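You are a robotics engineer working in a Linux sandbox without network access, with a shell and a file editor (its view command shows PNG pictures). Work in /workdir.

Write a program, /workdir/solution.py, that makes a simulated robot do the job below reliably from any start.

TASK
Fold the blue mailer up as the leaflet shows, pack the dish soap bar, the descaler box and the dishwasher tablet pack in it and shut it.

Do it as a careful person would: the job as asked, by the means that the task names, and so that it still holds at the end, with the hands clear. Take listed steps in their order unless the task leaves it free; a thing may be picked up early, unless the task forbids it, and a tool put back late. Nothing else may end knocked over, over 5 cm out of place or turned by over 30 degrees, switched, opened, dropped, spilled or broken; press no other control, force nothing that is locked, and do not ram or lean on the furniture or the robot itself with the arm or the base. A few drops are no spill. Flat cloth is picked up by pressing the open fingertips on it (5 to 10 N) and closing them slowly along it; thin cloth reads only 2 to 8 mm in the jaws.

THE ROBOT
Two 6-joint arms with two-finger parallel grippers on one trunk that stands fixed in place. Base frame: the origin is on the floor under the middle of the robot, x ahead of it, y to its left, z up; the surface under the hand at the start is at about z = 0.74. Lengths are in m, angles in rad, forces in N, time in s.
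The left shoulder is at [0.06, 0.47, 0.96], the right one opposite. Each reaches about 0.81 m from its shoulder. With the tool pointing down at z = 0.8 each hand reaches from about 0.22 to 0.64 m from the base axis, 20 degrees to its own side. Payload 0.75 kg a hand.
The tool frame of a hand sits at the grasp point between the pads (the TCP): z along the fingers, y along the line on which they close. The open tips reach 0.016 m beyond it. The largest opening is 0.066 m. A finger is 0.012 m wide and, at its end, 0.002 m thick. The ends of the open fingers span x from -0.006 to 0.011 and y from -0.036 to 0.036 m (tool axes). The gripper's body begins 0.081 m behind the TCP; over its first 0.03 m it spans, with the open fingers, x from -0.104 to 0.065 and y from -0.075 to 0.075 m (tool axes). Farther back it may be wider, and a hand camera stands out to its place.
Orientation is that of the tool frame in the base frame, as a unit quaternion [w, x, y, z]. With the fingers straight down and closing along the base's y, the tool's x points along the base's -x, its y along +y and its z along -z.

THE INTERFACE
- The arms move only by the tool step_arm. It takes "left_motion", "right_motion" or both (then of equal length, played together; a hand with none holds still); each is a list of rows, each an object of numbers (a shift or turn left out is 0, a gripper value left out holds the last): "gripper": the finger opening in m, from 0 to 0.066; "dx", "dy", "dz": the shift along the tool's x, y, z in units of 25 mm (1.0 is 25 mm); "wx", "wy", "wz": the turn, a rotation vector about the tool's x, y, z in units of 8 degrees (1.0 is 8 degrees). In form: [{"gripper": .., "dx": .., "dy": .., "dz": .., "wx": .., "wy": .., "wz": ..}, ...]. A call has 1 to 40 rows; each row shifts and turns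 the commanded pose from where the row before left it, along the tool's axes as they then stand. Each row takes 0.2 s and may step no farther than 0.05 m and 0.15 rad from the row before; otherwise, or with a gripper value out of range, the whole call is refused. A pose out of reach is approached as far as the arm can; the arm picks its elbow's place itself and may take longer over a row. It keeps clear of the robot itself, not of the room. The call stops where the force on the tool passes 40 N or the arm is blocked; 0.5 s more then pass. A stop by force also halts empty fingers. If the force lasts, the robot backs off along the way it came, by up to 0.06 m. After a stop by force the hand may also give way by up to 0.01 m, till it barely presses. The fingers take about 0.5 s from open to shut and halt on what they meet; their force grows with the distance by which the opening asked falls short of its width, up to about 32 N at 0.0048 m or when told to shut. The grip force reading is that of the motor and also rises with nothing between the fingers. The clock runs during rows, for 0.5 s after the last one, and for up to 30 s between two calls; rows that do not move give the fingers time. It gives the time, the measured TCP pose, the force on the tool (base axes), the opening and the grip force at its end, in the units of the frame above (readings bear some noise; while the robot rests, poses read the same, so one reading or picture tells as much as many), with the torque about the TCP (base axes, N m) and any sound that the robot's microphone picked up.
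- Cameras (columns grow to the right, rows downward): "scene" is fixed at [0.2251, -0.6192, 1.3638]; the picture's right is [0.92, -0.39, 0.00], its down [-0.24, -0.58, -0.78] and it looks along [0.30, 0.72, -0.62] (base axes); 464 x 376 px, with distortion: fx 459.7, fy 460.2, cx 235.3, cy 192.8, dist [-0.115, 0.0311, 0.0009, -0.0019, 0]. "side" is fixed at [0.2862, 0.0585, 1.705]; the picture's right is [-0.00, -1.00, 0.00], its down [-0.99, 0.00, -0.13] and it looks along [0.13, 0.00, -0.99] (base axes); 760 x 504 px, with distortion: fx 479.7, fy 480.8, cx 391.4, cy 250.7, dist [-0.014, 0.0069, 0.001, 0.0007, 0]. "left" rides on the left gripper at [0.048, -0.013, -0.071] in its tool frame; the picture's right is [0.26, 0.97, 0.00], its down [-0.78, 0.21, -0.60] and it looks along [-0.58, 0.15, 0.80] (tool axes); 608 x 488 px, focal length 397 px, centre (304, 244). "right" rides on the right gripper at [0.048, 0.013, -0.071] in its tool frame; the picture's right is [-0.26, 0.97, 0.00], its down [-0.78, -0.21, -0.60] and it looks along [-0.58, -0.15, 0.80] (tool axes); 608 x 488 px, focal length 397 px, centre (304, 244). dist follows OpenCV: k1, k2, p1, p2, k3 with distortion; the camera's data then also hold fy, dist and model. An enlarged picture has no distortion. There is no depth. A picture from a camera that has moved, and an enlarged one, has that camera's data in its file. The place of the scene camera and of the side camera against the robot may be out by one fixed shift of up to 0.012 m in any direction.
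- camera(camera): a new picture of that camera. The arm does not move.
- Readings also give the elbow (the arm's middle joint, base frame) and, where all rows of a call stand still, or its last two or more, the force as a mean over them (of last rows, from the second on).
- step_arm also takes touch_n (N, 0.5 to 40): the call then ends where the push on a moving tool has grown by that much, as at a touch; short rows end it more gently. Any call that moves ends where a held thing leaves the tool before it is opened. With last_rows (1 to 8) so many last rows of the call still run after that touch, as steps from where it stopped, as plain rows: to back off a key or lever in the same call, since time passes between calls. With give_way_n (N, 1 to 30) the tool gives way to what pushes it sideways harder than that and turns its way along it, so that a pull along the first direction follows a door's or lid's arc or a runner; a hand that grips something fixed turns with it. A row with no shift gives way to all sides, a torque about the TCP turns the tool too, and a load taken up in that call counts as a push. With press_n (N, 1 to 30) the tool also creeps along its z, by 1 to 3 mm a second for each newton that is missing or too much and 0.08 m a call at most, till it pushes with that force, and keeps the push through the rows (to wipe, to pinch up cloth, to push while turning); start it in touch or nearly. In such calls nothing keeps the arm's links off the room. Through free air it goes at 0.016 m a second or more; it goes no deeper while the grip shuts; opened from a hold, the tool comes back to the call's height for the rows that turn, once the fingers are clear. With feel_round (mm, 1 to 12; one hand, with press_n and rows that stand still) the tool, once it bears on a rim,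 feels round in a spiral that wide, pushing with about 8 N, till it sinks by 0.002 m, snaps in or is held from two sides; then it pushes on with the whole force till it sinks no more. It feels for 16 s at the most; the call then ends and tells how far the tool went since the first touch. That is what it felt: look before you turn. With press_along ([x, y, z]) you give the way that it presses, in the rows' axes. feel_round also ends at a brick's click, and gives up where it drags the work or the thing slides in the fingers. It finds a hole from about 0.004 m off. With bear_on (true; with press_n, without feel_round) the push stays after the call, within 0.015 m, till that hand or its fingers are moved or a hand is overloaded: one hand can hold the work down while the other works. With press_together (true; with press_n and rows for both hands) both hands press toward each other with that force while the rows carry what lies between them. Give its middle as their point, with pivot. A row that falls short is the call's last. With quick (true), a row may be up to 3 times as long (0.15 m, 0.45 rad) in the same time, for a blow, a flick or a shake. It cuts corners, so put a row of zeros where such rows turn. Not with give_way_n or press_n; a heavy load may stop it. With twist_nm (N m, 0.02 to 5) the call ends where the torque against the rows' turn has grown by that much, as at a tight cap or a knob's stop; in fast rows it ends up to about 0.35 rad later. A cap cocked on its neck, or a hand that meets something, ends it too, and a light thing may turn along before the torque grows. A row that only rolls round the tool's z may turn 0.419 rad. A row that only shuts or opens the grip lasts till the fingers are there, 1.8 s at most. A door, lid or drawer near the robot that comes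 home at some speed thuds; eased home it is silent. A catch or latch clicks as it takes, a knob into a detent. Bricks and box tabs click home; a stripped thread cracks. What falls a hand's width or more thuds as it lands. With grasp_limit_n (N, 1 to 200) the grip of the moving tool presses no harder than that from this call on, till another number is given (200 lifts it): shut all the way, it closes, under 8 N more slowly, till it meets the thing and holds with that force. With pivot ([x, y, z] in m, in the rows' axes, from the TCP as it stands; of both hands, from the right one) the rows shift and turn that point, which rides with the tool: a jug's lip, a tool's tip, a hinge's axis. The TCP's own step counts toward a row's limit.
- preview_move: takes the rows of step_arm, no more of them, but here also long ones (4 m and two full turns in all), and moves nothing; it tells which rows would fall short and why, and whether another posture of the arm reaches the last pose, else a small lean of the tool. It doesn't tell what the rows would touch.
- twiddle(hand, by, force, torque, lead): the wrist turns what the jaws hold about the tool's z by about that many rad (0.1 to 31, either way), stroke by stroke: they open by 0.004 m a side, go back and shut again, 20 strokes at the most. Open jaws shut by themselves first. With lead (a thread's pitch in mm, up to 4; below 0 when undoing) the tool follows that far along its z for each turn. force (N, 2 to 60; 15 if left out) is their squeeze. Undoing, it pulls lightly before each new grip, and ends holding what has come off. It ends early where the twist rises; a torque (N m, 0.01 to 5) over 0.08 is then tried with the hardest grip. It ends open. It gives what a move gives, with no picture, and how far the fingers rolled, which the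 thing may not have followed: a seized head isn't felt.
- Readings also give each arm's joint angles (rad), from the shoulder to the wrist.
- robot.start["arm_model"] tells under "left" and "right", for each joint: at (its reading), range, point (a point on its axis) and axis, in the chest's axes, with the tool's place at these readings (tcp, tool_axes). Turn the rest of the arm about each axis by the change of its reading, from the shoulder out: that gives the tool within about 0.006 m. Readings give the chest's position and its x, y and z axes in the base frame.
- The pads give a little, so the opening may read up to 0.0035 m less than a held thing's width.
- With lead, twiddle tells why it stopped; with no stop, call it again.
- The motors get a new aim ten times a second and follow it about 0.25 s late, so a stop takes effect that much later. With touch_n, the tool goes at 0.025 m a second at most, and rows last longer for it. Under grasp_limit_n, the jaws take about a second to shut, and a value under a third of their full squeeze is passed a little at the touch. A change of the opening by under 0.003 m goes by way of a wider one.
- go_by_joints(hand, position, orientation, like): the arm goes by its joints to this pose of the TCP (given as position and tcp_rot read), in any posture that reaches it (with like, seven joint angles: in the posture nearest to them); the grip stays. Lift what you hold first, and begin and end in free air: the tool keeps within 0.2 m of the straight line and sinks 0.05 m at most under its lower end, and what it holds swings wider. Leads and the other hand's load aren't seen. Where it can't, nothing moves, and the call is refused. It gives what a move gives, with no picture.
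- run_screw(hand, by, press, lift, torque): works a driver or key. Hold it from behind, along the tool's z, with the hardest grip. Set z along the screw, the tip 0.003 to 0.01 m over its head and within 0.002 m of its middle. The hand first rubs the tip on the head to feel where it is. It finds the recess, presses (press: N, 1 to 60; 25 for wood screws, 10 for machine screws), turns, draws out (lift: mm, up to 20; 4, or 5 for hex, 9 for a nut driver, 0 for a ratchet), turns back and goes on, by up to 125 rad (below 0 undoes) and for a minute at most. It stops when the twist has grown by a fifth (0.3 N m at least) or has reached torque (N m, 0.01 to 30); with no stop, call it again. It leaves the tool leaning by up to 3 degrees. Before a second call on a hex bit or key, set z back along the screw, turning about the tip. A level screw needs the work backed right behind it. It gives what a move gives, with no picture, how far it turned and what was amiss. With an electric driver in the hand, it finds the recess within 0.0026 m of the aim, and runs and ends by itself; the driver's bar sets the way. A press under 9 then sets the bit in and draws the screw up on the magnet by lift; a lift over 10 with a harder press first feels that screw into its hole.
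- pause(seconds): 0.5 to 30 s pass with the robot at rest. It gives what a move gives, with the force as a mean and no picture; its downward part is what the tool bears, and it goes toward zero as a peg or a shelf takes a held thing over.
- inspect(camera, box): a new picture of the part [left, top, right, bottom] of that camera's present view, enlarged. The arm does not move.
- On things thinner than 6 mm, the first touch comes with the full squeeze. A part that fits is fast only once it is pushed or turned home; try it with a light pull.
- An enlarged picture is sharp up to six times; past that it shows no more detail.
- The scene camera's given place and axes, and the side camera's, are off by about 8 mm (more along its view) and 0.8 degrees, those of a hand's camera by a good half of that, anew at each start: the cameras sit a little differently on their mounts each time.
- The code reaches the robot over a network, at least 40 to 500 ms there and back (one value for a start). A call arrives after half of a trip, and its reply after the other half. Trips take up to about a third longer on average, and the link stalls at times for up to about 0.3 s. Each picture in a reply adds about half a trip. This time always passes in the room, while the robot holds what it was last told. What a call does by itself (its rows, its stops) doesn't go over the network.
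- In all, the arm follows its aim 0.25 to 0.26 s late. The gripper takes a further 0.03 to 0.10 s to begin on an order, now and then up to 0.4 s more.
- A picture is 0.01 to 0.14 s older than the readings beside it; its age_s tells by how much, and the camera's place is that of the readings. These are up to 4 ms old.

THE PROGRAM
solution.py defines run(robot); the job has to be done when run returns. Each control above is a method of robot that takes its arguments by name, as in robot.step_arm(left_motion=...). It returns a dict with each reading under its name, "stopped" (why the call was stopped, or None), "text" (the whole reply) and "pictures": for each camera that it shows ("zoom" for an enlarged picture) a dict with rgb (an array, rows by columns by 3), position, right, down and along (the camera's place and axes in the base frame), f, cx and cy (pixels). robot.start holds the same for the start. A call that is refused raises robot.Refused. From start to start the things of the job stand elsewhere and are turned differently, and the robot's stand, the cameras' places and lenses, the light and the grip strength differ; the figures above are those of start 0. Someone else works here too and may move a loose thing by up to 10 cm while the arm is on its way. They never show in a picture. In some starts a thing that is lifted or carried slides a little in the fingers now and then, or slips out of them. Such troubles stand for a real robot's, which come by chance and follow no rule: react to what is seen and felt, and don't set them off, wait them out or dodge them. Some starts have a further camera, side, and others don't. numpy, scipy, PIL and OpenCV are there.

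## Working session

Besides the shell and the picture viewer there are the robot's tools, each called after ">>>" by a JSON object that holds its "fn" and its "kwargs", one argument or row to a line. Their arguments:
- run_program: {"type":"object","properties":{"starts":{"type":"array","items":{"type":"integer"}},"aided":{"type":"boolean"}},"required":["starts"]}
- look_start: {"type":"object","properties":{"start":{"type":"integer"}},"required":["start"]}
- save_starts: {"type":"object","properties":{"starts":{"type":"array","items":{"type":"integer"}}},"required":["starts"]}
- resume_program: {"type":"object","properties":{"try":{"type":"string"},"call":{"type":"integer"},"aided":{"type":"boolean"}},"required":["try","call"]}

Start 0 reads:
time: 0.0
left_position: [0.3797, 0.1734, 0.9889]
left_tcp_rot: [-0.008, 0.001, 1.0, 0.007]
left_force: [0.9, 0.3, -0.4]
left_moment: [0.0, -0.03, 0.01]
left_opening: 0.066
left_gripper_force: 0.0
left_joint angles: [0.747, 0.293, 0.0, 1.417, 0.002, 1.454, 0.745]
left_elbow: [0.1645, 0.3724, 1.2289]
right_position: [0.2793, -0.0723, 1.0569]
right_tcp_rot: [-0.004, -0.003, 1.0, -0.009]
right_force: [0.2, -0.6, 0.5]
right_moment: [-0.01, -0.01, 0.0]
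right_opening: 0.066
right_gripper_force: 0.1
right_joint angles: [1.066, 0.354, 0.0, 1.094, 0.0, 1.712, 1.061]
right_elbow: [0.1371, -0.3312, 1.2195]
chest position: [-0.0001, 0.0001, 0.9597]
chest axes: [[1.0, 0.0004, 0.0], [-0.0004, 1.0, 0.0], [0.0, 0.0, 1.0]]
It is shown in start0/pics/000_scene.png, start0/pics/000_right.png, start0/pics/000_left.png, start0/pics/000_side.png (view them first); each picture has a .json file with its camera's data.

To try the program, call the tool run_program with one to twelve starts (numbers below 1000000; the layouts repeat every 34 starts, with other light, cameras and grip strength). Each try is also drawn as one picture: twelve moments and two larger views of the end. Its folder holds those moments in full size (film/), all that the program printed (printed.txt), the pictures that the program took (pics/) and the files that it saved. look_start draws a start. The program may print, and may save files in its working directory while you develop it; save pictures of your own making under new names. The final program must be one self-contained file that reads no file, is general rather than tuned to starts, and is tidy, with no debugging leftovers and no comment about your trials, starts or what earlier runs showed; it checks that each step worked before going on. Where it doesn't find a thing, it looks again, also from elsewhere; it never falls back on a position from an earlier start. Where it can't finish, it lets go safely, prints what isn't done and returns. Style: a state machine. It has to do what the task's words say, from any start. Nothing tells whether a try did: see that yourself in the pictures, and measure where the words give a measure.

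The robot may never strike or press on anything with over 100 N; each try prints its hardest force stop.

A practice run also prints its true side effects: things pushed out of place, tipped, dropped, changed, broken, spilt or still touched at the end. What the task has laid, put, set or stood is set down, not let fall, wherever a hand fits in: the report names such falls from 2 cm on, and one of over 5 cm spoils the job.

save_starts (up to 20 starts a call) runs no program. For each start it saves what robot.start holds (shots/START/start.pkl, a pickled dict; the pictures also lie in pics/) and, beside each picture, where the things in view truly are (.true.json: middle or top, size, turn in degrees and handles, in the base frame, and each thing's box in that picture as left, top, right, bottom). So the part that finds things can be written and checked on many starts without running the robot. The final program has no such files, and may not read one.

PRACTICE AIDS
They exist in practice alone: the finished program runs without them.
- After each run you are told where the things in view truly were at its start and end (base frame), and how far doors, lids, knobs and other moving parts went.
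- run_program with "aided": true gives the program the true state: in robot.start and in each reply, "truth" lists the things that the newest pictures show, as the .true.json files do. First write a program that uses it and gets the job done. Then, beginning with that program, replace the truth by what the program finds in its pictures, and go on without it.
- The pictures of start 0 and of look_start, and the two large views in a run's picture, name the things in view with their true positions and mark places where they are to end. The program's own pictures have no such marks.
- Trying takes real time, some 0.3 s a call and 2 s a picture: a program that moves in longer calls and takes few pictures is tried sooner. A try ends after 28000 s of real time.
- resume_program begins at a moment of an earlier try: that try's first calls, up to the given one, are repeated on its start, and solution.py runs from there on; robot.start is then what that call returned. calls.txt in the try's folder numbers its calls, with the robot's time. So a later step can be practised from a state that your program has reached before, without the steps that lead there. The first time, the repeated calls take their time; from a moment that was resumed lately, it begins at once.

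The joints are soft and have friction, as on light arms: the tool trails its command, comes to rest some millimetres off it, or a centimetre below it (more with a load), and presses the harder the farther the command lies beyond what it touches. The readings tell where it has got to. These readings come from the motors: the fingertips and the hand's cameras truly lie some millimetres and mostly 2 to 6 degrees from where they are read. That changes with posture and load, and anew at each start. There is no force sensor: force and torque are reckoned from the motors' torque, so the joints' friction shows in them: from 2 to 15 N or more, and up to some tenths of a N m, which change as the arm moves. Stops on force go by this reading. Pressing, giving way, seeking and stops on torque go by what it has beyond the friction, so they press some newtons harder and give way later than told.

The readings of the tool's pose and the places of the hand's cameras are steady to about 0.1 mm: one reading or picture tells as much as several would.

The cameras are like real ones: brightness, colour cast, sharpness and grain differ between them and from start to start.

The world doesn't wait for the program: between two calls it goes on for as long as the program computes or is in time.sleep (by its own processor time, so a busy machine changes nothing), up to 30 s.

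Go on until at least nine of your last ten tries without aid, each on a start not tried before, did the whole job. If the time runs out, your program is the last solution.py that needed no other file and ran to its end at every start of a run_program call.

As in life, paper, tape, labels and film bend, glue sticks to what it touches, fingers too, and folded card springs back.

```bash
cd /workdir; ls -laR . | head -50; for f in start0/pics/*.json; do echo $f; cat $f; echo; done; nproc; free -g; python3 -c "import cv2, scipy, numpy; print(cv2.__version__, scipy.__version__, numpy.__version__)"; pip list 2>/dev/null
```

```text
.:
total 16
drwxr-xr-x  4 agent agent 4096 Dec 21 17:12 .
drwxr-xr-x 22 root  root  4096 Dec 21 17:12 ..
drwxr-xr-x  2 agent agent 4096 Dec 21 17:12 pics
drwxr-xr-x  3 agent agent 4096 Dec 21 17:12 start0

./pics:
total 8
drwxr-xr-x 2 agent agent 4096 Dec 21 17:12 .
drwxr-xr-x 4 agent agent 4096 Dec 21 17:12 ..

./start0:
total 12
drwxr-xr-x 3 agent agent 4096 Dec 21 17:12 .
drwxr-xr-x 4 agent agent 4096 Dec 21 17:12 ..
drwxr-xr-x 2 agent agent 4096 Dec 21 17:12 pics

./start0/pics:
total 1504
drwxr-xr-x 2 agent agent   4096 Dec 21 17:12 .
drwxr-xr-x 3 agent agent   4096 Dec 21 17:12 ..
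-rw-r--r-- 1 agent agent    196 Jan  1  1970 000_left.json
-rw-r--r-- 1 agent agent 372040 Jan  1  1970 000_left.png
-rw-r--r-- 1 agent agent    201 Jan  1  1970 000_right.json
-rw-r--r-- 1 agent agent 354273 Jan  1  1970 000_right.png
-rw-r--r-- 1 agent agent    274 Jan  1  1970 000_scene.json
-rw-r--r-- 1 agent agent 276716 Jan  1  1970 000_scene.png
-rw-r--r-- 1 agent agent    267 Jan  1  1970 000_side.json
-rw-r--r-- 1 agent agent 506329 Jan  1  1970 000_side.png
start0/pics/000_left.json
{"position": [0.3333, 0.1596, 1.06], "right": [-0.2545, 0.9669, 0.0181], "down": [0.7856, 0.1957, 0.5871], "along": [0.5641, 0.1635, -0.8094], "f": 396.8, "cx": 304.0, "cy": 244.0, "age_s": 0.043}
start0/pics/000_right.json
{"position": [0.2318, -0.0602, 1.1281], "right": [0.2508, 0.9678, -0.0194], "down": [0.7821, -0.1908, 0.5933], "along": [0.5705, -0.1639, -0.8047], "f": 396.8, "cx": 304.0, "cy": 244.0, "age_s": 0.026}
start0/pics/000_scene.json
{"position": [0.2251, -0.6192, 1.3638], "right": [0.921, -0.3896, 0.0], "down": [-0.2435, -0.5756, -0.7807], "along": [0.3041, 0.719, -0.625], "f": 459.7, "cx": 235.3, "cy": 192.8, "fy": 460.2, "dist": [-0.115, 0.0311, 0.0009, -0.0019, 0], "model": "radial", "age_s": 0.075}
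start0/pics/000_side.json
{"position": [0.2862, 0.0585, 1.705], "right": [-0.0003, -1.0, 0.0], "down": [-0.9917, 0.0003, -0.1283], "along": [0.1283, 0.0, -0.9917], "f": 479.7, "cx": 391.4, "cy": 250.7, "fy": 480.8, "dist": [-0.014, 0.0069, 0.001, 0.0007, 0], "model": "radial", "age_s": 0.039}
2
               total        used        free      shared  buff/cache   available
Mem:               3           0           3           0           0           3
Swap:              0           0           0
4.12.0 1.16.1 2.3.5
```

View /workdir/start0/pics/000_scene.png

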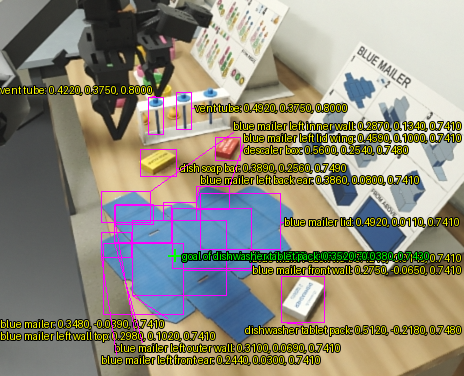

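View /workdir/start0/pics/000_side.png

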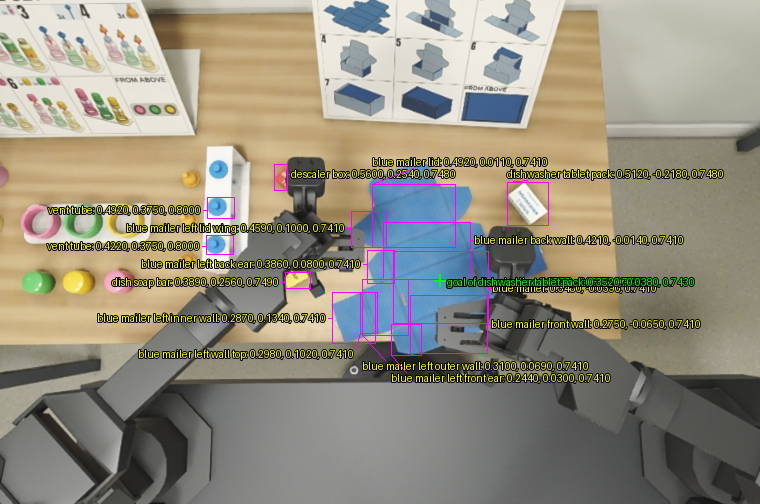

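View /workdir/start0/pics/000_left.png

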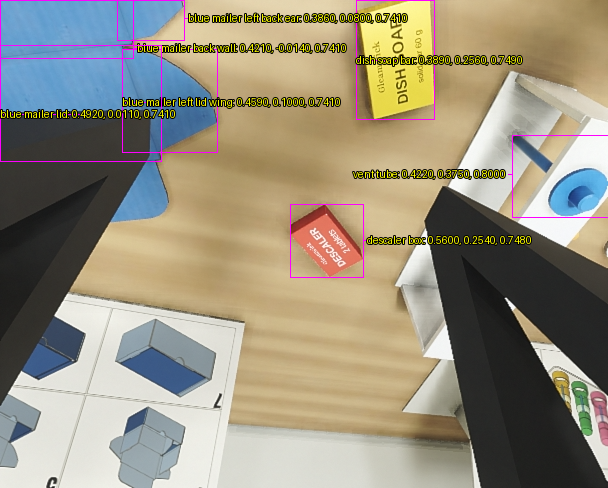

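View /workdir/start0/pics/000_right.png

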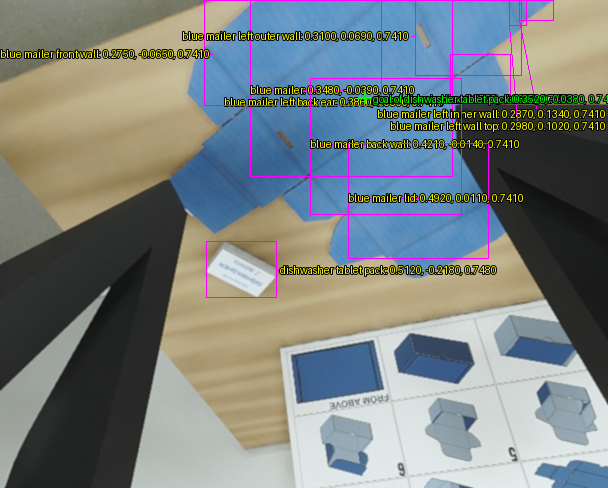

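>>> {"fn": "save_starts", "kwargs": {
  "starts": [0,1,2,3,4,5,6,7,8,9,10,11,12,13,14,15,16,17,18,19]
}}

```text
shots/0: start.pkl, pics/000_scene.true.json, pics/000_right.true.json, pics/000_left.true.json, pics/000_side.true.json
shots/1: start.pkl, pics/000_scene.true.json, pics/000_right.true.json, pics/000_left.true.json, pics/000_side.true.json
shots/2: start.pkl, pics/000_scene.true.json, pics/000_right.true.json, pics/000_left.true.json, pics/000_side.true.json
shots/3: start.pkl, pics/000_scene.true.json, pics/000_right.true.json, pics/000_left.true.json, pics/000_side.true.json
shots/4: start.pkl, pics/000_scene.true.json, pics/000_right.true.json, pics/000_left.true.json, pics/000_side.true.json
shots/5: start.pkl, pics/000_scene.true.json, pics/000_right.true.json, pics/000_left.true.json, pics/000_side.true.json
shots/6: start.pkl, pics/000_scene.true.json, pics/000_right.true.json, pics/000_left.true.json, pics/000_side.true.json
shots/7: start.pkl, pics/000_scene.true.json, pics/000_right.true.json, pics/000_left.true.json, pics/000_side.true.json
shots/8: start.pkl, pics/000_scene.true.json, pics/000_right.true.json, pics/000_left.true.json, pics/000_side.true.json
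shots/9: start.pkl, pics/000_scene.true.json, pics/000_right.true.json, pics/000_left.true.json, pics/000_side.true.json
shots/10: start.pkl, pics/000_scene.true.json, pics/000_right.true.json, pics/000_left.true.json, pics/000_side.true.json
shots/11: start.pkl, pics/000_scene.true.json, pics/000_right.true.json, pics/000_left.true.json, pics/000_side.true.json
shots/12: start.pkl, pics/000_scene.true.json, pics/000_right.true.json, pics/000_left.true.json, pics/000_side.true.json
shots/13: start.pkl, pics/000_scene.true.json, pics/000_right.true.json, pics/000_left.true.json, pics/000_side.true.json
shots/14: start.pkl, pics/000_scene.true.json, pics/000_right.true.json, pics/000_left.true.json, pics/000_side.true.json
shots/15: start.pkl, pics/000_scene.true.json, pics/000_right.true.json, pics/000_left.true.json, pics/000_side.true.json
shots/16: start.pkl, pics/000_scene.true.json, pics/000_right.true.json, pics/000_left.true.json, pics/000_side.true.json
shots/17: start.pkl, pics/000_scene.true.json, pics/000_right.true.json, pics/000_left.true.json, pics/000_side.true.json
shots/18: start.pkl, pics/000_scene.true.json, pics/000_right.true.json, pics/000_left.true.json, pics/000_side.true.json
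shots/19: start.pkl, pics/000_scene.true.json, pics/000_right.true.json, pics/000_left.true.json, pics/000_side.true.json
```

>>> {"fn": "save_starts", "kwargs": {
  "starts": [20,21,22,23,24,25,26,27,28,29,30,31,32,33]
}}

```text
shots/20: start.pkl, pics/000_scene.true.json, pics/000_right.true.json, pics/000_left.true.json, pics/000_side.true.json
shots/21: start.pkl, pics/000_scene.true.json, pics/000_right.true.json, pics/000_left.true.json, pics/000_side.true.json
shots/22: start.pkl, pics/000_scene.true.json, pics/000_right.true.json, pics/000_left.true.json, pics/000_side.true.json
shots/23: start.pkl, pics/000_scene.true.json, pics/000_right.true.json, pics/000_left.true.json, pics/000_side.true.json
shots/24: start.pkl, pics/000_scene.true.json, pics/000_right.true.json, pics/000_left.true.json, pics/000_side.true.json
shots/25: start.pkl, pics/000_scene.true.json, pics/000_right.true.json, pics/000_left.true.json, pics/000_side.true.json
shots/26: start.pkl, pics/000_scene.true.json, pics/000_right.true.json, pics/000_left.true.json, pics/000_side.true.json
shots/27: start.pkl, pics/000_scene.true.json, pics/000_right.true.json, pics/000_left.true.json, pics/000_side.true.json
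shots/28: start.pkl, pics/000_scene.true.json, pics/000_right.true.json, pics/000_left.true.json, pics/000_side.true.json
shots/29: start.pkl, pics/000_scene.true.json, pics/000_right.true.json, pics/000_left.true.json, pics/000_side.true.json
shots/30: start.pkl, pics/000_scene.true.json, pics/000_right.true.json, pics/000_left.true.json, pics/000_side.true.json
shots/31: start.pkl, pics/000_scene.true.json, pics/000_right.true.json, pics/000_left.true.json, pics/000_side.true.json
shots/32: start.pkl, pics/000_scene.true.json, pics/000_right.true.json, pics/000_left.true.json, pics/000_side.true.json
shots/33: start.pkl, pics/000_scene.true.json, pics/000_right.true.json, pics/000_left.true.json, pics/000_side.true.json
```

```bash
cd /workdir; ls shots/0 shots/0/pics; cat shots/0/pics/000_scene.true.json; echo; python3 -c "
import pickle
d=pickle.load(open('shots/0/start.pkl','rb'))
for k,v in d.items():
    if k!='pictures': print(k, repr(v))
for k,v in d['pictures'].items(): print(k, {a:(b.shape if a=='rgb' else b) for a,b in v.items()})
"
```

```text
shots/0:
pics
start.pkl

shots/0/pics:
000_left.json
000_left.png
000_left.true.json
000_right.json
000_right.png
000_right.true.json
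000_scene.json
000_scene.png
000_scene.true.json
000_side.json
000_side.png
000_side.true.json
{"time_s": 0.0, "things": [{"name": "blue mailer", "centre": [0.348, -0.039, 0.741], "size": [0.166, 0.091, 0.003], "yaw": -71.0, "tilt": 0, "foot_top_z": [0.74, 0.743], "box": [132, 220, 226, 295]}, {"name": "dish soap bar", "centre": [0.389, 0.256, 0.749], "size": [0.072, 0.046, 0.018], "yaw": -152.0, "tilt": 0, "foot_top_z": [0.74, 0.758], "box": [140, 149, 176, 176]}, {"name": "blue mailer inside", "top": [0.352, -0.038, 0.743], "size": [0.122, 0.064], "yaw": -71.0}, {"name": "descaler box", "centre": [0.56, 0.254, 0.748], "size": [0.068, 0.04, 0.017], "yaw": -131.0, "tilt": 0, "foot_top_z": [0.74, 0.757], "box": [215, 137, 240, 160]}, {"name": "dishwasher tablet pack", "centre": [0.512, -0.218, 0.748], "size": [0.074, 0.042, 0.017], "yaw": -144.0, "tilt": 0, "foot_top_z": [0.74, 0.757], "box": [281, 276, 324, 322]}, {"name": "blue mailer left back ear", "centre": [0.386, 0.08, 0.741], "handles": [[0.378, 0.091, 0.741]], "moves": "turns", "axis": [0.94, 0.33, 0.0], "pivot": [0.395, 0.062, 0.741], "now": 0.0, "shut_open": [90.0, 0.0], "box": [163, 202, 196, 220]}, {"name": "vent tube", "centre": [0.422, 0.375, 0.8], "size": [0.035, 0.035, 0.1], "yaw": -90.0, "tilt": 0, "foot_top_z": [0.75, 0.85], "box": [148, 97, 163, 134]}, {"name": "blue mailer left inner wall", "centre": [0.287, 0.134, 0.741], "handles": [[0.279, 0.156, 0.741]], "moves": "turns", "axis": [0.94, 0.33, 0.0], "pivot": [0.297, 0.105, 0.741], "now": -0.0, "shut_open": [90.0, 0.0], "box": [101, 191, 150, 222]}, {"name": "blue mailer left lid wing", "centre": [0.459, 0.1, 0.741], "handles": [[0.459, 0.125, 0.741]], "moves": "turns", "axis": [0.94, 0.33, 0.0], "pivot": [0.466, 0.079, 0.741], "now": 0.0, "shut_open":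 [90.0, 0.0], "box": [196, 186, 229, 209]}, {"name": "blue mailer left wall top", "centre": [0.298, 0.102, 0.741], "moves": "turns", "axis": [0.94, 0.33, 0.0], "pivot": [0.299, 0.099, 0.741], "now": -0.0, "shut_open": [90.0, 0.0], "box": [115, 204, 153, 224]}, {"name": "blue mailer left outer wall", "centre": [0.31, 0.069, 0.741], "moves": "turns", "axis": [0.94, 0.33, 0.0], "pivot": [0.32, 0.039, 0.741], "now": -0.0, "shut_open": [90.0, 0.0], "box": [114, 205, 171, 242]}, {"name": "vent tube", "centre": [0.492, 0.375, 0.8], "size": [0.035, 0.035, 0.1], "yaw": -90.0, "tilt": 0, "foot_top_z": [0.75, 0.85], "box": [176, 92, 191, 129]}, {"name": "blue mailer back wall", "centre": [0.421, -0.014, 0.741], "moves": "turns", "axis": [0.33, -0.94, 0.0], "pivot": [0.391, -0.024, 0.741], "now": -0.0, "shut_open": [90.0, 0.0], "box": [172, 208, 251, 268]}, {"name": "blue mailer lid", "centre": [0.492, 0.011, 0.741], "moves": "turns", "axis": [0.33, -0.94, 0.0], "pivot": [0.45, -0.003, 0.741], "now": -0.0, "shut_open": [90.0, 0.0], "box": [200, 193, 280, 249]}, {"name": "blue mailer left front ear", "centre": [0.244, 0.03, 0.741], "handles": [[0.243, 0.044, 0.741]], "moves": "turns", "axis": [0.94, 0.33, 0.0], "pivot": [0.248, 0.01, 0.741], "now": -0.0, "shut_open": [90.0, 0.0], "box": [101, 232, 131, 257]}, {"name": "blue mailer front wall", "centre": [0.275, -0.065, 0.741], "moves": "turns", "axis": [-0.33, 0.94, 0.0], "pivot": [0.305, -0.054, 0.741], "now": 0.0, "shut_open": [90.0, 0.0], "box": [103, 243, 183, 314]}]}
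stopped None
text 'time: 0.0\nleft_position: [0.3797, 0.1734, 0.9889]\nleft_tcp_rot: [-0.008, 0.001, 1.0, 0.007]\nleft_force: [0.9, 0.3, -0.4]\nleft_moment: [0.0, -0.03, 0.01]\nleft_opening: 0.066\nleft_gripper_force: 0.0\nleft_joint angles: [0.747, 0.293, 0.0, 1.417, 0.002, 1.454, 0.745]\nleft_elbow: [0.1645, 0.3724, 1.2289]\nright_position: [0.2793, -0.0723, 1.0569]\nright_tcp_rot: [-0.004, -0.003, 1.0, -0.009]\nright_force: [0.2, -0.6, 0.5]\nright_moment: [-0.01, -0.01, 0.0]\nright_opening: 0.066\nright_gripper_force: 0.1\nright_joint angles: [1.066, 0.354, 0.0, 1.094, 0.0, 1.712, 1.061]\nright_elbow: [0.1371, -0.3312, 1.2195]\nchest position: [-0.0001, 0.0001, 0.9597]\nchest axes: [[1.0, 0.0004, 0.0], [-0.0004, 1.0, 0.0], [0.0, 0.0, 1.0]]'
time 0.0
left_position [0.3797, 0.1734, 0.9889]
left_tcp_rot [-0.008, 0.001, 1.0, 0.007]
left_force [0.9, 0.3, -0.4]
left_moment [0.0, -0.03, 0.01]
left_opening 0.066
left_gripper_force 0.0
left_joint angles [0.747, 0.293, 0.0, 1.417, 0.002, 1.454, 0.745]
left_elbow [0.1645, 0.3724, 1.2289]
right_position [0.2793, -0.0723, 1.0569]
right_tcp_rot [-0.004, -0.003, 1.0, -0.009]
right_force [0.2, -0.6, 0.5]
right_moment [-0.01, -0.01, 0.0]
right_opening 0.066
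right_gripper_force 0.1
right_joint angles [1.066, 0.354, 0.0, 1.094, 0.0, 1.712, 1.061]
right_elbow [0.1371, -0.3312, 1.2195]
chest position [-0.0001, 0.0001, 0.9597]
chest axes [[1.0, 0.0004, 0.0], [-0.0004, 1.0, 0.0], [0.0, 0.0, 1.0]]
arm_model {'left': {'at': [0.7477, 0.29304, 0.0, 1.41651, 0.00105, 1.45438, 0.74526], 'range': [[-3.05433, 3.05433], [-1.81514, 1.22173], [0.0, 0.0], [0.03491, 3.10669], [-3.05433, 3.05433], [-1.8326, 2.19911], [-3.05433, 3.05433]], 'point': [[0.06, 0.47, -0.0481], [0.06, 0.47, 0.0], [0.06, 0.47, 0.0], [0.1654, 0.3723, 0.27], [0.3106, 0.2376, 0.2423], [0.3832, 0.1703, 0.2285], [0.3815, 0.1718, 0.1238]], 'axis': [[0.0, 0.0, -1.0], [0.6799, 0.7333, 0.0], [0.0, 0.0, 0.0], [0.6799, 0.7333, 0.0], [-0.7263, 0.6734, 0.1383], [0.6798, 0.7334, -0.0011], [0.0171, -0.0143, 0.9998]], 'slides': [False, False, False, False, False, False, False], 'tcp': [0.3799, 0.1732, 0.0288], 'tool_axes': [[-0.9999, 0.0014, 0.0163], [0.0016, 0.9999, 0.0143], [-0.0163, 0.0143, -0.9998]]}, 'right': {'at': [1.06692, 0.35517, 0.0, 1.09502, 0.0, 1.71164, 1.06099], 'range': [[-3.05433, 3.05433], [-1.81514, 1.22173], [0.0, 0.0], [0.03491, 3.10669], [-3.05433, 3.05433], [-1.8326, 2.19911], [-3.05433, 3.05433]], 'point': [[0.06, -0.47, -0.048], [0.06, -0.47, 0.0], [0.06, -0.47, 0.0], [0.1373, -0.3298, 0.2606], [0.2332, -0.1559, 0.2847], [0.2811, -0.0689, 0.2967], [0.2801, -0.0708, 0.192]], 'axis': [[0.0, 0.0, 1.0], [-0.8758, 0.4828, 0.0], [0.0, 0.0, 0.0], [-0.8758, 0.4828, 0.0], [0.4792, 0.8694, 0.1204], [-0.8758, 0.4828, 0.0], [-0.0097, -0.0177, -0.9998]], 'slides': [False, False, False, False, False, False, False], 'tcp': [0.2792, -0.0725, 0.097], 'tool_axes': [[-0.9999, -0.0052, 0.009], [-0.0054, 0.9998, -0.0177], [-0.0089, -0.0177, -0.9998]]}}
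scene {'position': array([ 0.2251, -0.6192,  1.3638]), 'right': array([ 0.921 , -0.3896,  0.    ]), 'down': array([-0.2435, -0.5756, -0.7807]), 'along': array([ 0.3041,  0.719 , -0.625 ]), 'f': 459.7, 'cx': 235.3, 'cy': 192.8, 'fy': 460.2, 'dist': array([-0.115 ,  0.0311,  0.0009, -0.0019,  0.    ]), 'model': 'radial', 'age_s': 0.075, 'rgb': (376, 464, 3)}
right {'position': array([ 0.2318, -0.0602,  1.1281]), 'right': array([ 0.2508,  0.9678, -0.0194]), 'down': array([ 0.7821, -0.1908,  0.5933]), 'along': array([ 0.5705, -0.1639, -0.8047]), 'f': 396.8, 'cx': 304.0, 'cy': 244.0, 'age_s': 0.026, 'rgb': (488, 608, 3)}
left {'position': array([0.3333, 0.1596, 1.06  ]), 'right': array([-0.2545,  0.9669,  0.0181]), 'down': array([0.7856, 0.1957, 0.5871]), 'along': array([ 0.5641,  0.1635, -0.8094]), 'f': 396.8, 'cx': 304.0, 'cy': 244.0, 'age_s': 0.043, 'rgb': (488, 608, 3)}
side {'position': array([0.2862, 0.0585, 1.705 ]), 'right': array([-3.e-04, -1.e+00,  0.e+00]), 'down': array([-9.917e-01,  3.000e-04, -1.283e-01]), 'along': array([ 0.1283,  0.    , -0.9917]), 'f': 479.7, 'cx': 391.4, 'cy': 250.7, 'fy': 480.8, 'dist': array([-0.014 ,  0.0069,  0.001 ,  0.0007,  0.    ]), 'model': 'radial', 'age_s': 0.039, 'rgb': (504, 760, 3)}
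```

```bash
cd /workdir; mkdir -p tools tmp; cat > tools/ov.py <<'E'
import pickle, json, glob, numpy as np, cv2
ims=[];ims2=[]
for s in range(34):
    d=pickle.load(open(f'shots/{s}/start.pkl','rb'))
    T={}
    for f in glob.glob(f'shots/{s}/pics/*.true.json'):
        for t in json.load(open(f))['things']: T[t['name']]=t
    print(s, list(d['pictures']), d['left_position'], d['right_position'], d['chest position'], np.round(d['pictures']['scene']['position'],2), d['pictures']['scene']['rgb'].shape)
    for n in T:
        t=T[n]
        if 'size' in t and 'centre' in t: print('    ',n,t['centre'],t['size'],t['yaw'])
    im=cv2.resize(d['pictures']['scene']['rgb'],(464,376)); cv2.putText(im,str(s),(5,20),0,0.7,(255,0,0),2); ims.append(im)
ims+= [ims[0]*0]*2
for k in range(3):
    g=np.vstack([np.hstack(ims[k*12+r*4:k*12+r*4+4]) for r in range(3)])
    cv2.imwrite(f'tmp/ov{k}.png',g[:,:,::-1])
E
python3 tools/ov.py
```

```text
0 ['scene', 'right', 'left', 'side'] [0.3797, 0.1734, 0.9889] [0.2793, -0.0723, 1.0569] [-0.0001, 0.0001, 0.9597] [ 0.23 -0.62  1.36] (376, 464, 3)
     blue mailer [0.348, -0.039, 0.741] [0.166, 0.091, 0.003] -71.0
     dish soap bar [0.389, 0.256, 0.749] [0.072, 0.046, 0.018] -152.0
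     descaler box [0.56, 0.254, 0.748] [0.068, 0.04, 0.017] -131.0
     dishwasher tablet pack [0.512, -0.218, 0.748] [0.074, 0.042, 0.017] -144.0
     vent tube [0.492, 0.375, 0.8] [0.035, 0.035, 0.1] -90.0
1 ['scene', 'right', 'left', 'side'] [0.3711, 0.4206, 1.0297] [0.2866, 0.0058, 0.9865] [-0.0002, -0.0002, 0.9598] [0.67 0.51 1.52] (376, 464, 3)
     blue mailer [0.297, 0.082, 0.741] [0.166, 0.091, 0.003] -118.0
     dish soap bar [0.368, 0.366, 0.749] [0.072, 0.046, 0.018] 89.0
     descaler box [0.473, 0.339, 0.748] [0.068, 0.04, 0.017] -22.0
     dishwasher tablet pack [0.28, -0.183, 0.748] [0.074, 0.042, 0.017] 65.0
     vent tube [0.462, 0.475, 0.8] [0.035, 0.035, 0.1] -90.0
2 ['scene', 'right', 'left', 'side'] [0.4423, 0.352, 1.0378] [0.3488, -0.0399, 0.9765] [-0.0, 0.0, 0.9601] [ 0.57 -0.66  1.85] (376, 464, 3)
     blue mailer [0.39, 0.039, 0.741] [0.166, 0.091, 0.003] -123.0
     dish soap bar [0.313, 0.362, 0.749] [0.072, 0.046, 0.018] -170.0
     descaler box [0.43, 0.323, 0.748] [0.068, 0.04, 0.017] -21.0
     dishwasher tablet pack [0.287, -0.225, 0.748] [0.074, 0.042, 0.017] 25.0
     vent tube [0.512, 0.475, 0.8] [0.035, 0.035, 0.1] -90.0
3 ['scene', 'right', 'left', 'side'] [0.3514, 0.028, 1.0263] [0.3389, -0.2444, 1.0425] [-0.0001, 0.0001, 0.96] [ 0.09 -0.71  1.34] (376, 464, 3)
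     blue mailer [0.325, -0.175, 0.741] [0.166, 0.091, 0.003] -78.0
     dish soap bar [0.507, 0.131, 0.749] [0.072, 0.046, 0.018] 107.0
     descaler box [0.299, 0.141, 0.748] [0.068, 0.04, 0.017] -66.0
     dishwasher tablet pack [0.52, -0.321, 0.748] [0.074, 0.042, 0.017] -84.0
4 ['scene', 'right', 'left', 'side'] [0.4429, 0.2337, 0.9639] [0.3147, -0.1608, 1.0736] [-0.0001, 0.0, 0.9599] [ 0.45 -0.58  1.49] (376, 464, 3)
     blue mailer [0.358, -0.042, 0.741] [0.166, 0.091, 0.003] -81.0
     dish soap bar [0.439, 0.187, 0.749] [0.072, 0.046, 0.018] 149.0
     descaler box [0.568, 0.2, 0.748] [0.068, 0.04, 0.017] -156.0
     dishwasher tablet pack [0.53, -0.267, 0.748] [0.074, 0.042, 0.017] -20.0
     vent tube [0.372, 0.375, 0.8] [0.035, 0.035, 0.1] -90.0
     bottle teat [0.352, 0.465, 0.758] [0.036, 0.036, 0.036] -90.0
5 ['scene', 'right', 'left', 'side'] [0.3422, 0.0858, 1.0023] [0.4535, -0.3246, 0.9979] [-0.0001, -0.0002, 0.9602] [0.2  0.63 1.33] (376, 464, 3)
     blue mailer [0.447, -0.143, 0.741] [0.166, 0.091, 0.003] -125.0
     dish soap bar [0.365, 0.192, 0.749] [0.072, 0.046, 0.018] -116.0
     descaler box [0.616, 0.089, 0.748] [0.068, 0.04, 0.017] -18.0
     dishwasher tablet pack [0.476, -0.381, 0.748] [0.074, 0.042, 0.017] -14.0
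6 ['scene', 'right', 'left', 'side'] [0.3328, 0.1192, 0.9818] [0.3186, -0.1532, 1.0664] [0.0001, 0.0001, 0.9599] [-0.4  -0.63  2.21] (376, 464, 3)
     blue mailer [0.365, -0.029, 0.741] [0.166, 0.091, 0.003] -127.0
     dish soap bar [0.316, 0.228, 0.749] [0.072, 0.046, 0.018] 21.0
     descaler box [0.515, 0.229, 0.748] [0.068, 0.04, 0.017] -91.0
     dishwasher tablet pack [0.52, -0.316, 0.748] [0.074, 0.042, 0.017] -39.0
     vent tube [0.422, 0.375, 0.8] [0.035, 0.035, 0.1] -90.0
7 ['scene', 'right', 'left', 'side'] [0.3384, 0.0989, 0.9949] [0.3811, -0.2348, 1.0501] [0.0001, -0.0002, 0.9599] [ 0.22 -0.78  1.39] (376, 464, 3)
     blue mailer [0.298, -0.124, 0.741] [0.166, 0.091, 0.003] -91.0
     dish soap bar [0.611, 0.066, 0.749] [0.072, 0.046, 0.018] -21.0
     descaler box [0.472, 0.102, 0.748] [0.068, 0.04, 0.017] 74.0
     dishwasher tablet pack [0.47, -0.347, 0.748] [0.074, 0.042, 0.017] 80.0
     vent tube [0.512, 0.275, 0.8] [0.035, 0.035, 0.1] -90.0
8 ['scene', 'right', 'left', 'side'] [0.392, 0.1415, 0.9732] [0.4247, -0.2148, 0.9772] [0.0, -0.0001, 0.9601] [0.39 0.56 1.49] (376, 464, 3)
     blue mailer [0.353, -0.085, 0.741] [0.166, 0.091, 0.003] -95.0
     dish soap bar [0.407, 0.223, 0.749] [0.072, 0.046, 0.018] 66.0
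     descaler box [0.475, 0.098, 0.748] [0.068, 0.04, 0.017] -68.0
     dishwasher tablet pack [0.486, -0.31, 0.748] [0.074, 0.042, 0.017] -120.0
     vent tube [0.492, 0.325, 0.8] [0.035, 0.035, 0.1] -90.0
9 ['scene', 'right', 'left', 'side'] [0.3267, 0.1359, 1.0575] [0.3365, -0.1031, 0.9892] [0.0001, -0.0, 0.9601] [ 0.25 -0.65  1.46] (376, 464, 3)
     blue mailer [0.381, -0.039, 0.741] [0.166, 0.091, 0.003] -126.0
     dish soap bar [0.548, 0.211, 0.749] [0.072, 0.046, 0.018] 44.0
     descaler box [0.318, 0.267, 0.748] [0.068, 0.04, 0.017] -27.0
     dishwasher tablet pack [0.563, -0.317, 0.748] [0.074, 0.042, 0.017] 29.0
10 ['scene', 'right', 'left', 'side'] [0.385, 0.2238, 0.9693] [0.3383, -0.0981, 1.0287] [0.0001, -0.0, 0.96] [ 0.66 -0.55  1.38] (376, 464, 3)
     blue mailer [0.258, 0.016, 0.741] [0.166, 0.091, 0.003] -100.0
     dish soap bar [0.347, 0.318, 0.749] [0.072, 0.046, 0.018] -43.0
     descaler box [0.487, 0.207, 0.748] [0.068, 0.04, 0.017] -115.0
     dishwasher tablet pack [0.5, -0.214, 0.748] [0.074, 0.042, 0.017] -12.0
     vent tube [0.462, 0.425, 0.8] [0.035, 0.035, 0.1] -90.0
11 ['scene', 'right', 'left', 'side'] [0.3479, 0.0604, 1.0341] [0.3906, -0.2569, 0.9654] [0.0, -0.0001, 0.9599] [ 0.2  -0.72  1.4 ] (376, 464, 3)
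     blue mailer [0.354, -0.131, 0.741] [0.166, 0.091, 0.003] -105.0
     dish soap bar [0.408, 0.202, 0.749] [0.072, 0.046, 0.018] -9.0
     descaler box [0.59, 0.037, 0.748] [0.068, 0.04, 0.017] 111.0
     dishwasher tablet pack [0.507, -0.372, 0.748] [0.074, 0.042, 0.017] 18.0
12 ['scene', 'right', 'left', 'side'] [0.3606, 0.2108, 1.0456] [0.3832, -0.164, 0.9764] [-0.0, 0.0, 0.96] [-0.12  0.44  1.55] (376, 464, 3)
     blue mailer [0.27, -0.037, 0.741] [0.166, 0.091, 0.003] -90.0
     dish soap bar [0.407, 0.175, 0.749] [0.072, 0.046, 0.018] 123.0
     descaler box [0.278, 0.285, 0.748] [0.068, 0.04, 0.017] 27.0
     dishwasher tablet pack [0.544, -0.233, 0.748] [0.074, 0.042, 0.017] -39.0
     vent tube [0.512, 0.325, 0.8] [0.035, 0.035, 0.1] -90.0
13 ['scene', 'right', 'left', 'side'] [0.3821, 0.1679, 0.9842] [0.3321, -0.1187, 0.9901] [0.0001, 0.0, 0.9598] [0.53 0.86 1.67] (376, 464, 3)
     blue mailer [0.274, -0.019, 0.741] [0.166, 0.091, 0.003] -96.0
     dish soap bar [0.51, 0.133, 0.749] [0.072, 0.046, 0.018] 13.0
     descaler box [0.486, 0.217, 0.748] [0.068, 0.04, 0.017] 145.0
     dishwasher tablet pack [0.544, -0.261, 0.748] [0.074, 0.042, 0.017] 54.0
     vent tube [0.442, 0.375, 0.8] [0.035, 0.035, 0.1] -90.0
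14 ['scene', 'right', 'left', 'side'] [0.4216, 0.2291, 0.9674] [0.3122, -0.1662, 1.0636] [-0.0001, -0.0001, 0.96] [ 0.8  -0.37  1.61] (376, 464, 3)
     blue mailer [0.394, -0.069, 0.741] [0.166, 0.091, 0.003] -100.0
     dish soap bar [0.365, 0.248, 0.749] [0.072, 0.046, 0.018] -129.0
     descaler box [0.454, 0.27, 0.748] [0.068, 0.04, 0.017] 73.0
     dishwasher tablet pack [0.479, -0.317, 0.748] [0.074, 0.042, 0.017] 47.0
     vent tube [0.612, 0.375, 0.8] [0.035, 0.035, 0.1] -90.0
     bottle teat [0.452, 0.465, 0.758] [0.036, 0.036, 0.036] -90.0
15 ['scene', 'right', 'left', 'side'] [0.274, 0.0931, 1.0694] [0.3215, -0.1467, 1.0391] [-0.0001, -0.0002, 0.9601] [0.23 0.65 1.32] (376, 464, 3)
     blue mailer [0.347, -0.048, 0.741] [0.166, 0.091, 0.003] -129.0
     dish soap bar [0.535, 0.175, 0.749] [0.072, 0.046, 0.018] 43.0
     descaler box [0.36, 0.237, 0.748] [0.068, 0.04, 0.017] 81.0
     dishwasher tablet pack [0.373, -0.308, 0.748] [0.074, 0.042, 0.017] -9.0
16 ['scene', 'right', 'left', 'side'] [0.3943, 0.3247, 1.0092] [0.283, -0.054, 1.0633] [0.0, -0.0, 0.96] [0.04 0.73 1.34] (376, 464, 3)
     blue mailer [0.308, 0.038, 0.741] [0.166, 0.091, 0.003] -86.0
     dish soap bar [0.298, 0.343, 0.749] [0.072, 0.046, 0.018] -11.0
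     descaler box [0.442, 0.328, 0.748] [0.068, 0.04, 0.017] 25.0
     dishwasher tablet pack [0.504, -0.159, 0.748] [0.074, 0.042, 0.017] -23.0
     vent tube [0.322, 0.475, 0.8] [0.035, 0.035, 0.1] -90.0
17 ['scene', 'right', 'left', 'side'] [0.3318, 0.1229, 1.0402] [0.362, -0.2077, 0.9733] [0.0, 0.0001, 0.9601] [-0.17  0.36  1.4 ] (376, 464, 3)
     blue mailer [0.331, -0.111, 0.741] [0.166, 0.091, 0.003] -74.0
     dish soap bar [0.34, 0.214, 0.749] [0.072, 0.046, 0.018] 84.0
     descaler box [0.463, 0.128, 0.748] [0.068, 0.04, 0.017] 144.0
     dishwasher tablet pack [0.637, -0.272, 0.748] [0.074, 0.042, 0.017] 134.0
     vent tube [0.422, 0.325, 0.8] [0.035, 0.035, 0.1] -90.0
18 ['scene', 'right', 'left', 'side'] [0.3291, 0.1294, 1.0342] [0.3596, -0.211, 1.0173] [-0.0001, 0.0001, 0.96] [ 0.34 -0.74  1.44] (376, 464, 3)
     blue mailer [0.32, -0.056, 0.741] [0.166, 0.091, 0.003] -70.0
     dish soap bar [0.514, 0.158, 0.749] [0.072, 0.046, 0.018] -79.0
     descaler box [0.418, 0.23, 0.748] [0.068, 0.04, 0.017] 90.0
     dishwasher tablet pack [0.329, -0.335, 0.748] [0.074, 0.042, 0.017] 174.0
19 ['scene', 'right', 'left', 'side'] [0.4519, 0.363, 0.9729] [0.2843, -0.0434, 1.0551] [0.0002, -0.0001, 0.96] [ 0.57 -0.41  1.54] (376, 464, 3)
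     blue mailer [0.318, 0.087, 0.741] [0.166, 0.091, 0.003] -90.0
     dish soap bar [0.541, 0.253, 0.749] [0.072, 0.046, 0.018] -144.0
     descaler box [0.588, 0.372, 0.748] [0.068, 0.04, 0.017] 105.0
     dishwasher tablet pack [0.523, -0.177, 0.748] [0.074, 0.042, 0.017] -153.0
     vent tube [0.562, 0.475, 0.8] [0.035, 0.035, 0.1] -90.0
     bottle teat [0.402, 0.565, 0.758] [0.036, 0.036, 0.036] -90.0
20 ['scene', 'right', 'left', 'side'] [0.3641, 0.2048, 1.0348] [0.3292, -0.1262, 0.9825] [-0.0001, -0.0001, 0.9599] [0.22 0.63 1.32] (376, 464, 3)
     blue mailer [0.372, 0.011, 0.741] [0.166, 0.091, 0.003] -92.0
     dish soap bar [0.585, 0.118, 0.749] [0.072, 0.046, 0.018] 122.0
     descaler box [0.558, 0.219, 0.748] [0.068, 0.04, 0.017] 54.0
     dishwasher tablet pack [0.462, -0.243, 0.748] [0.074, 0.042, 0.017] -147.0
     vent tube [0.492, 0.325, 0.8] [0.035, 0.035, 0.1] -90.0
21 ['scene', 'right', 'left', 'side'] [0.3746, 0.1837, 0.9871] [0.2676, -0.1101, 1.0704] [0.0003, 0.0001, 0.96] [-0.    1.09  2.03] (376, 464, 3)
     blue mailer [0.367, 0.008, 0.741] [0.166, 0.091, 0.003] -118.0
     dish soap bar [0.337, 0.281, 0.749] [0.072, 0.046, 0.018] 41.0
     descaler box [0.596, 0.146, 0.748] [0.068, 0.04, 0.017] 53.0
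     dishwasher tablet pack [0.356, -0.287, 0.748] [0.074, 0.042, 0.017] 165.0
     vent tube [0.492, 0.425, 0.8] [0.035, 0.035, 0.1] -90.0
22 ['scene', 'right', 'left', 'side'] [0.4373, 0.2886, 1.0102] [0.3363, -0.1052, 0.9882] [-0.0001, 0.0002, 0.9601] [ 0.2  -0.58  1.39] (376, 464, 3)
     blue mailer [0.305, 0.025, 0.741] [0.166, 0.091, 0.003] -91.0
     dish soap bar [0.287, 0.337, 0.749] [0.072, 0.046, 0.018] -31.0
     descaler box [0.521, 0.192, 0.748] [0.068, 0.04, 0.017] -110.0
     dishwasher tablet pack [0.476, -0.189, 0.748] [0.074, 0.042, 0.017] -54.0
     vent tube [0.512, 0.425, 0.8] [0.035, 0.035, 0.1] -90.0
23 ['scene', 'right', 'left', 'side'] [0.4471, 0.2545, 0.9773] [0.2804, -0.0676, 1.0441] [0.0001, -0.0002, 0.9602] [-0.04  0.34  1.56] (376, 464, 3)
     blue mailer [0.284, -0.029, 0.741] [0.166, 0.091, 0.003] -107.0
     dish soap bar [0.292, 0.293, 0.749] [0.072, 0.046, 0.018] -115.0
     descaler box [0.4, 0.243, 0.748] [0.068, 0.04, 0.017] 104.0
     dishwasher tablet pack [0.391, -0.255, 0.748] [0.074, 0.042, 0.017] -114.0
     vent tube [0.322, 0.425, 0.8] [0.035, 0.035, 0.1] -90.0
     mailer leaflet [0.643, 0.108, 0.873] [0.42, 0.193, 0.265] -75.0
24 ['scene', 'right', 'left', 'side'] [0.3668, 0.2, 0.9963] [0.3479, -0.0472, 1.0026] [0.0001, -0.0, 0.9601] [0.2  0.61 1.46] (376, 464, 3)
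     blue mailer [0.392, 0.061, 0.741] [0.166, 0.091, 0.003] -110.0
     dish soap bar [0.386, 0.287, 0.749] [0.072, 0.046, 0.018] -108.0
     descaler box [0.592, 0.206, 0.748] [0.068, 0.04, 0.017] -100.0
     dishwasher tablet pack [0.61, -0.163, 0.748] [0.074, 0.042, 0.017] -76.0
     vent tube [0.422, 0.425, 0.8] [0.035, 0.035, 0.1] -90.0
25 ['scene', 'right', 'left', 'side'] [0.3667, 0.2999, 0.9853] [0.3446, -0.0706, 0.988] [-0.0001, 0.0001, 0.9601] [0.17 0.69 1.49] (376, 464, 3)
     blue mailer [0.411, 0.124, 0.741] [0.166, 0.091, 0.003] -86.0
     dish soap bar [0.555, 0.294, 0.749] [0.072, 0.046, 0.018] -164.0
     descaler box [0.541, 0.393, 0.748] [0.068, 0.04, 0.017] 26.0
     dishwasher tablet pack [0.551, -0.158, 0.748] [0.074, 0.042, 0.017] -160.0
     vent tube [0.542, 0.475, 0.8] [0.035, 0.035, 0.1] -90.0
26 ['scene', 'right', 'left', 'side'] [0.3116, 0.167, 1.0419] [0.3796, -0.1728, 0.9872] [0.0, -0.0001, 0.96] [-0.16  0.5   1.83] (376, 464, 3)
     blue mailer [0.299, -0.033, 0.741] [0.166, 0.091, 0.003] -103.0
     dish soap bar [0.544, 0.171, 0.749] [0.072, 0.046, 0.018] 92.0
     descaler box [0.509, 0.27, 0.748] [0.068, 0.04, 0.017] -156.0
     dishwasher tablet pack [0.328, -0.313, 0.748] [0.074, 0.042, 0.017] -129.0
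27 ['scene', 'right', 'left', 'side'] [0.3211, 0.1494, 1.0056] [0.3196, -0.1513, 1.066] [-0.0003, 0.0001, 0.9601] [ 0.32 -0.62  1.44] (376, 464, 3)
     blue mailer [0.402, -0.06, 0.741] [0.166, 0.091, 0.003] -110.0
     dish soap bar [0.39, 0.299, 0.749] [0.072, 0.046, 0.018] -152.0
     descaler box [0.604, 0.176, 0.748] [0.068, 0.04, 0.017] 92.0
     dishwasher tablet pack [0.614, -0.265, 0.748] [0.074, 0.042, 0.017] -138.0
     vent tube [0.472, 0.375, 0.8] [0.035, 0.035, 0.1] -90.0
28 ['scene', 'right', 'left', 'side'] [0.342, 0.088, 1.0141] [0.4016, -0.2819, 1.0399] [0.0, -0.0001, 0.96] [0.7  0.33 1.62] (376, 464, 3)
     blue mailer [0.416, -0.161, 0.741] [0.166, 0.091, 0.003] -92.0
     dish soap bar [0.324, 0.159, 0.749] [0.072, 0.046, 0.018] -132.0
     descaler box [0.515, 0.147, 0.748] [0.068, 0.04, 0.017] 40.0
     dishwasher tablet pack [0.559, -0.353, 0.748] [0.074, 0.042, 0.017] 127.0
     vent tube [0.492, 0.275, 0.8] [0.035, 0.035, 0.1] -90.0
29 ['scene', 'right', 'left', 'side'] [0.3208, 0.1495, 1.0446] [0.3309, -0.1214, 0.9889] [-0.0001, -0.0001, 0.96] [0.32 0.59 1.59] (376, 464, 3)
     blue mailer [0.372, -0.028, 0.741] [0.166, 0.091, 0.003] -90.0
     dish soap bar [0.312, 0.285, 0.749] [0.072, 0.046, 0.018] 25.0
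     descaler box [0.491, 0.157, 0.748] [0.068, 0.04, 0.017] -125.0
     dishwasher tablet pack [0.589, -0.192, 0.748] [0.074, 0.042, 0.017] -11.0
30 ['scene', 'right', 'left', 'side'] [0.3235, 0.1439, 1.0566] [0.3152, -0.1587, 1.041] [-0.0001, 0.0001, 0.9601] [ 0.24 -0.61  1.45] (376, 464, 3)
     blue mailer [0.36, -0.086, 0.741] [0.166, 0.091, 0.003] -73.0
     dish soap bar [0.319, 0.23, 0.749] [0.072, 0.046, 0.018] -156.0
     descaler box [0.474, 0.22, 0.748] [0.068, 0.04, 0.017] 94.0
     dishwasher tablet pack [0.537, -0.254, 0.748] [0.074, 0.042, 0.017] 70.0
     vent tube [0.422, 0.325, 0.8] [0.035, 0.035, 0.1] -90.0
31 ['scene', 'right', 'left', 'side'] [0.3548, 0.2222, 1.0464] [0.3313, -0.1222, 1.0323] [-0.0001, 0.0001, 0.96] [0.36 0.65 1.43] (376, 464, 3)
     blue mailer [0.397, 0.031, 0.741] [0.166, 0.091, 0.003] -99.0
     dish soap bar [0.529, 0.196, 0.749] [0.072, 0.046, 0.018] -142.0
     descaler box [0.36, 0.314, 0.748] [0.068, 0.04, 0.017] -47.0
     dishwasher tablet pack [0.516, -0.305, 0.748] [0.074, 0.042, 0.017] -73.0
     vent tube [0.542, 0.375, 0.8] [0.035, 0.035, 0.1] -90.0
32 ['scene', 'right', 'left', 'side'] [0.3657, 0.2023, 1.0099] [0.2804, -0.0677, 1.0436] [-0.0001, -0.0003, 0.9601] [0.04 0.14 2.08] (376, 464, 3)
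     blue mailer [0.349, -0.01, 0.741] [0.166, 0.091, 0.003] -120.0
     dish soap bar [0.318, 0.257, 0.749] [0.072, 0.046, 0.018] -157.0
     descaler box [0.432, 0.266, 0.748] [0.068, 0.04, 0.017] 9.0
     dishwasher tablet pack [0.415, -0.294, 0.748] [0.074, 0.042, 0.017] -25.0
     vent tube [0.512, 0.375, 0.8] [0.035, 0.035, 0.1] -90.0
33 ['scene', 'right', 'left', 'side'] [0.3199, 0.1508, 1.0514] [0.3422, -0.0812, 0.9684] [0.0, -0.0, 0.96] [0.18 0.62 1.53] (376, 464, 3)
     blue mailer [0.398, -0.026, 0.741] [0.166, 0.091, 0.003] -56.0
     dish soap bar [0.347, 0.296, 0.749] [0.072, 0.046, 0.018] 6.0
     descaler box [0.535, 0.235, 0.748] [0.068, 0.04, 0.017] 34.0
     dishwasher tablet pack [0.661, -0.243, 0.748] [0.074, 0.042, 0.017] -156.0
```

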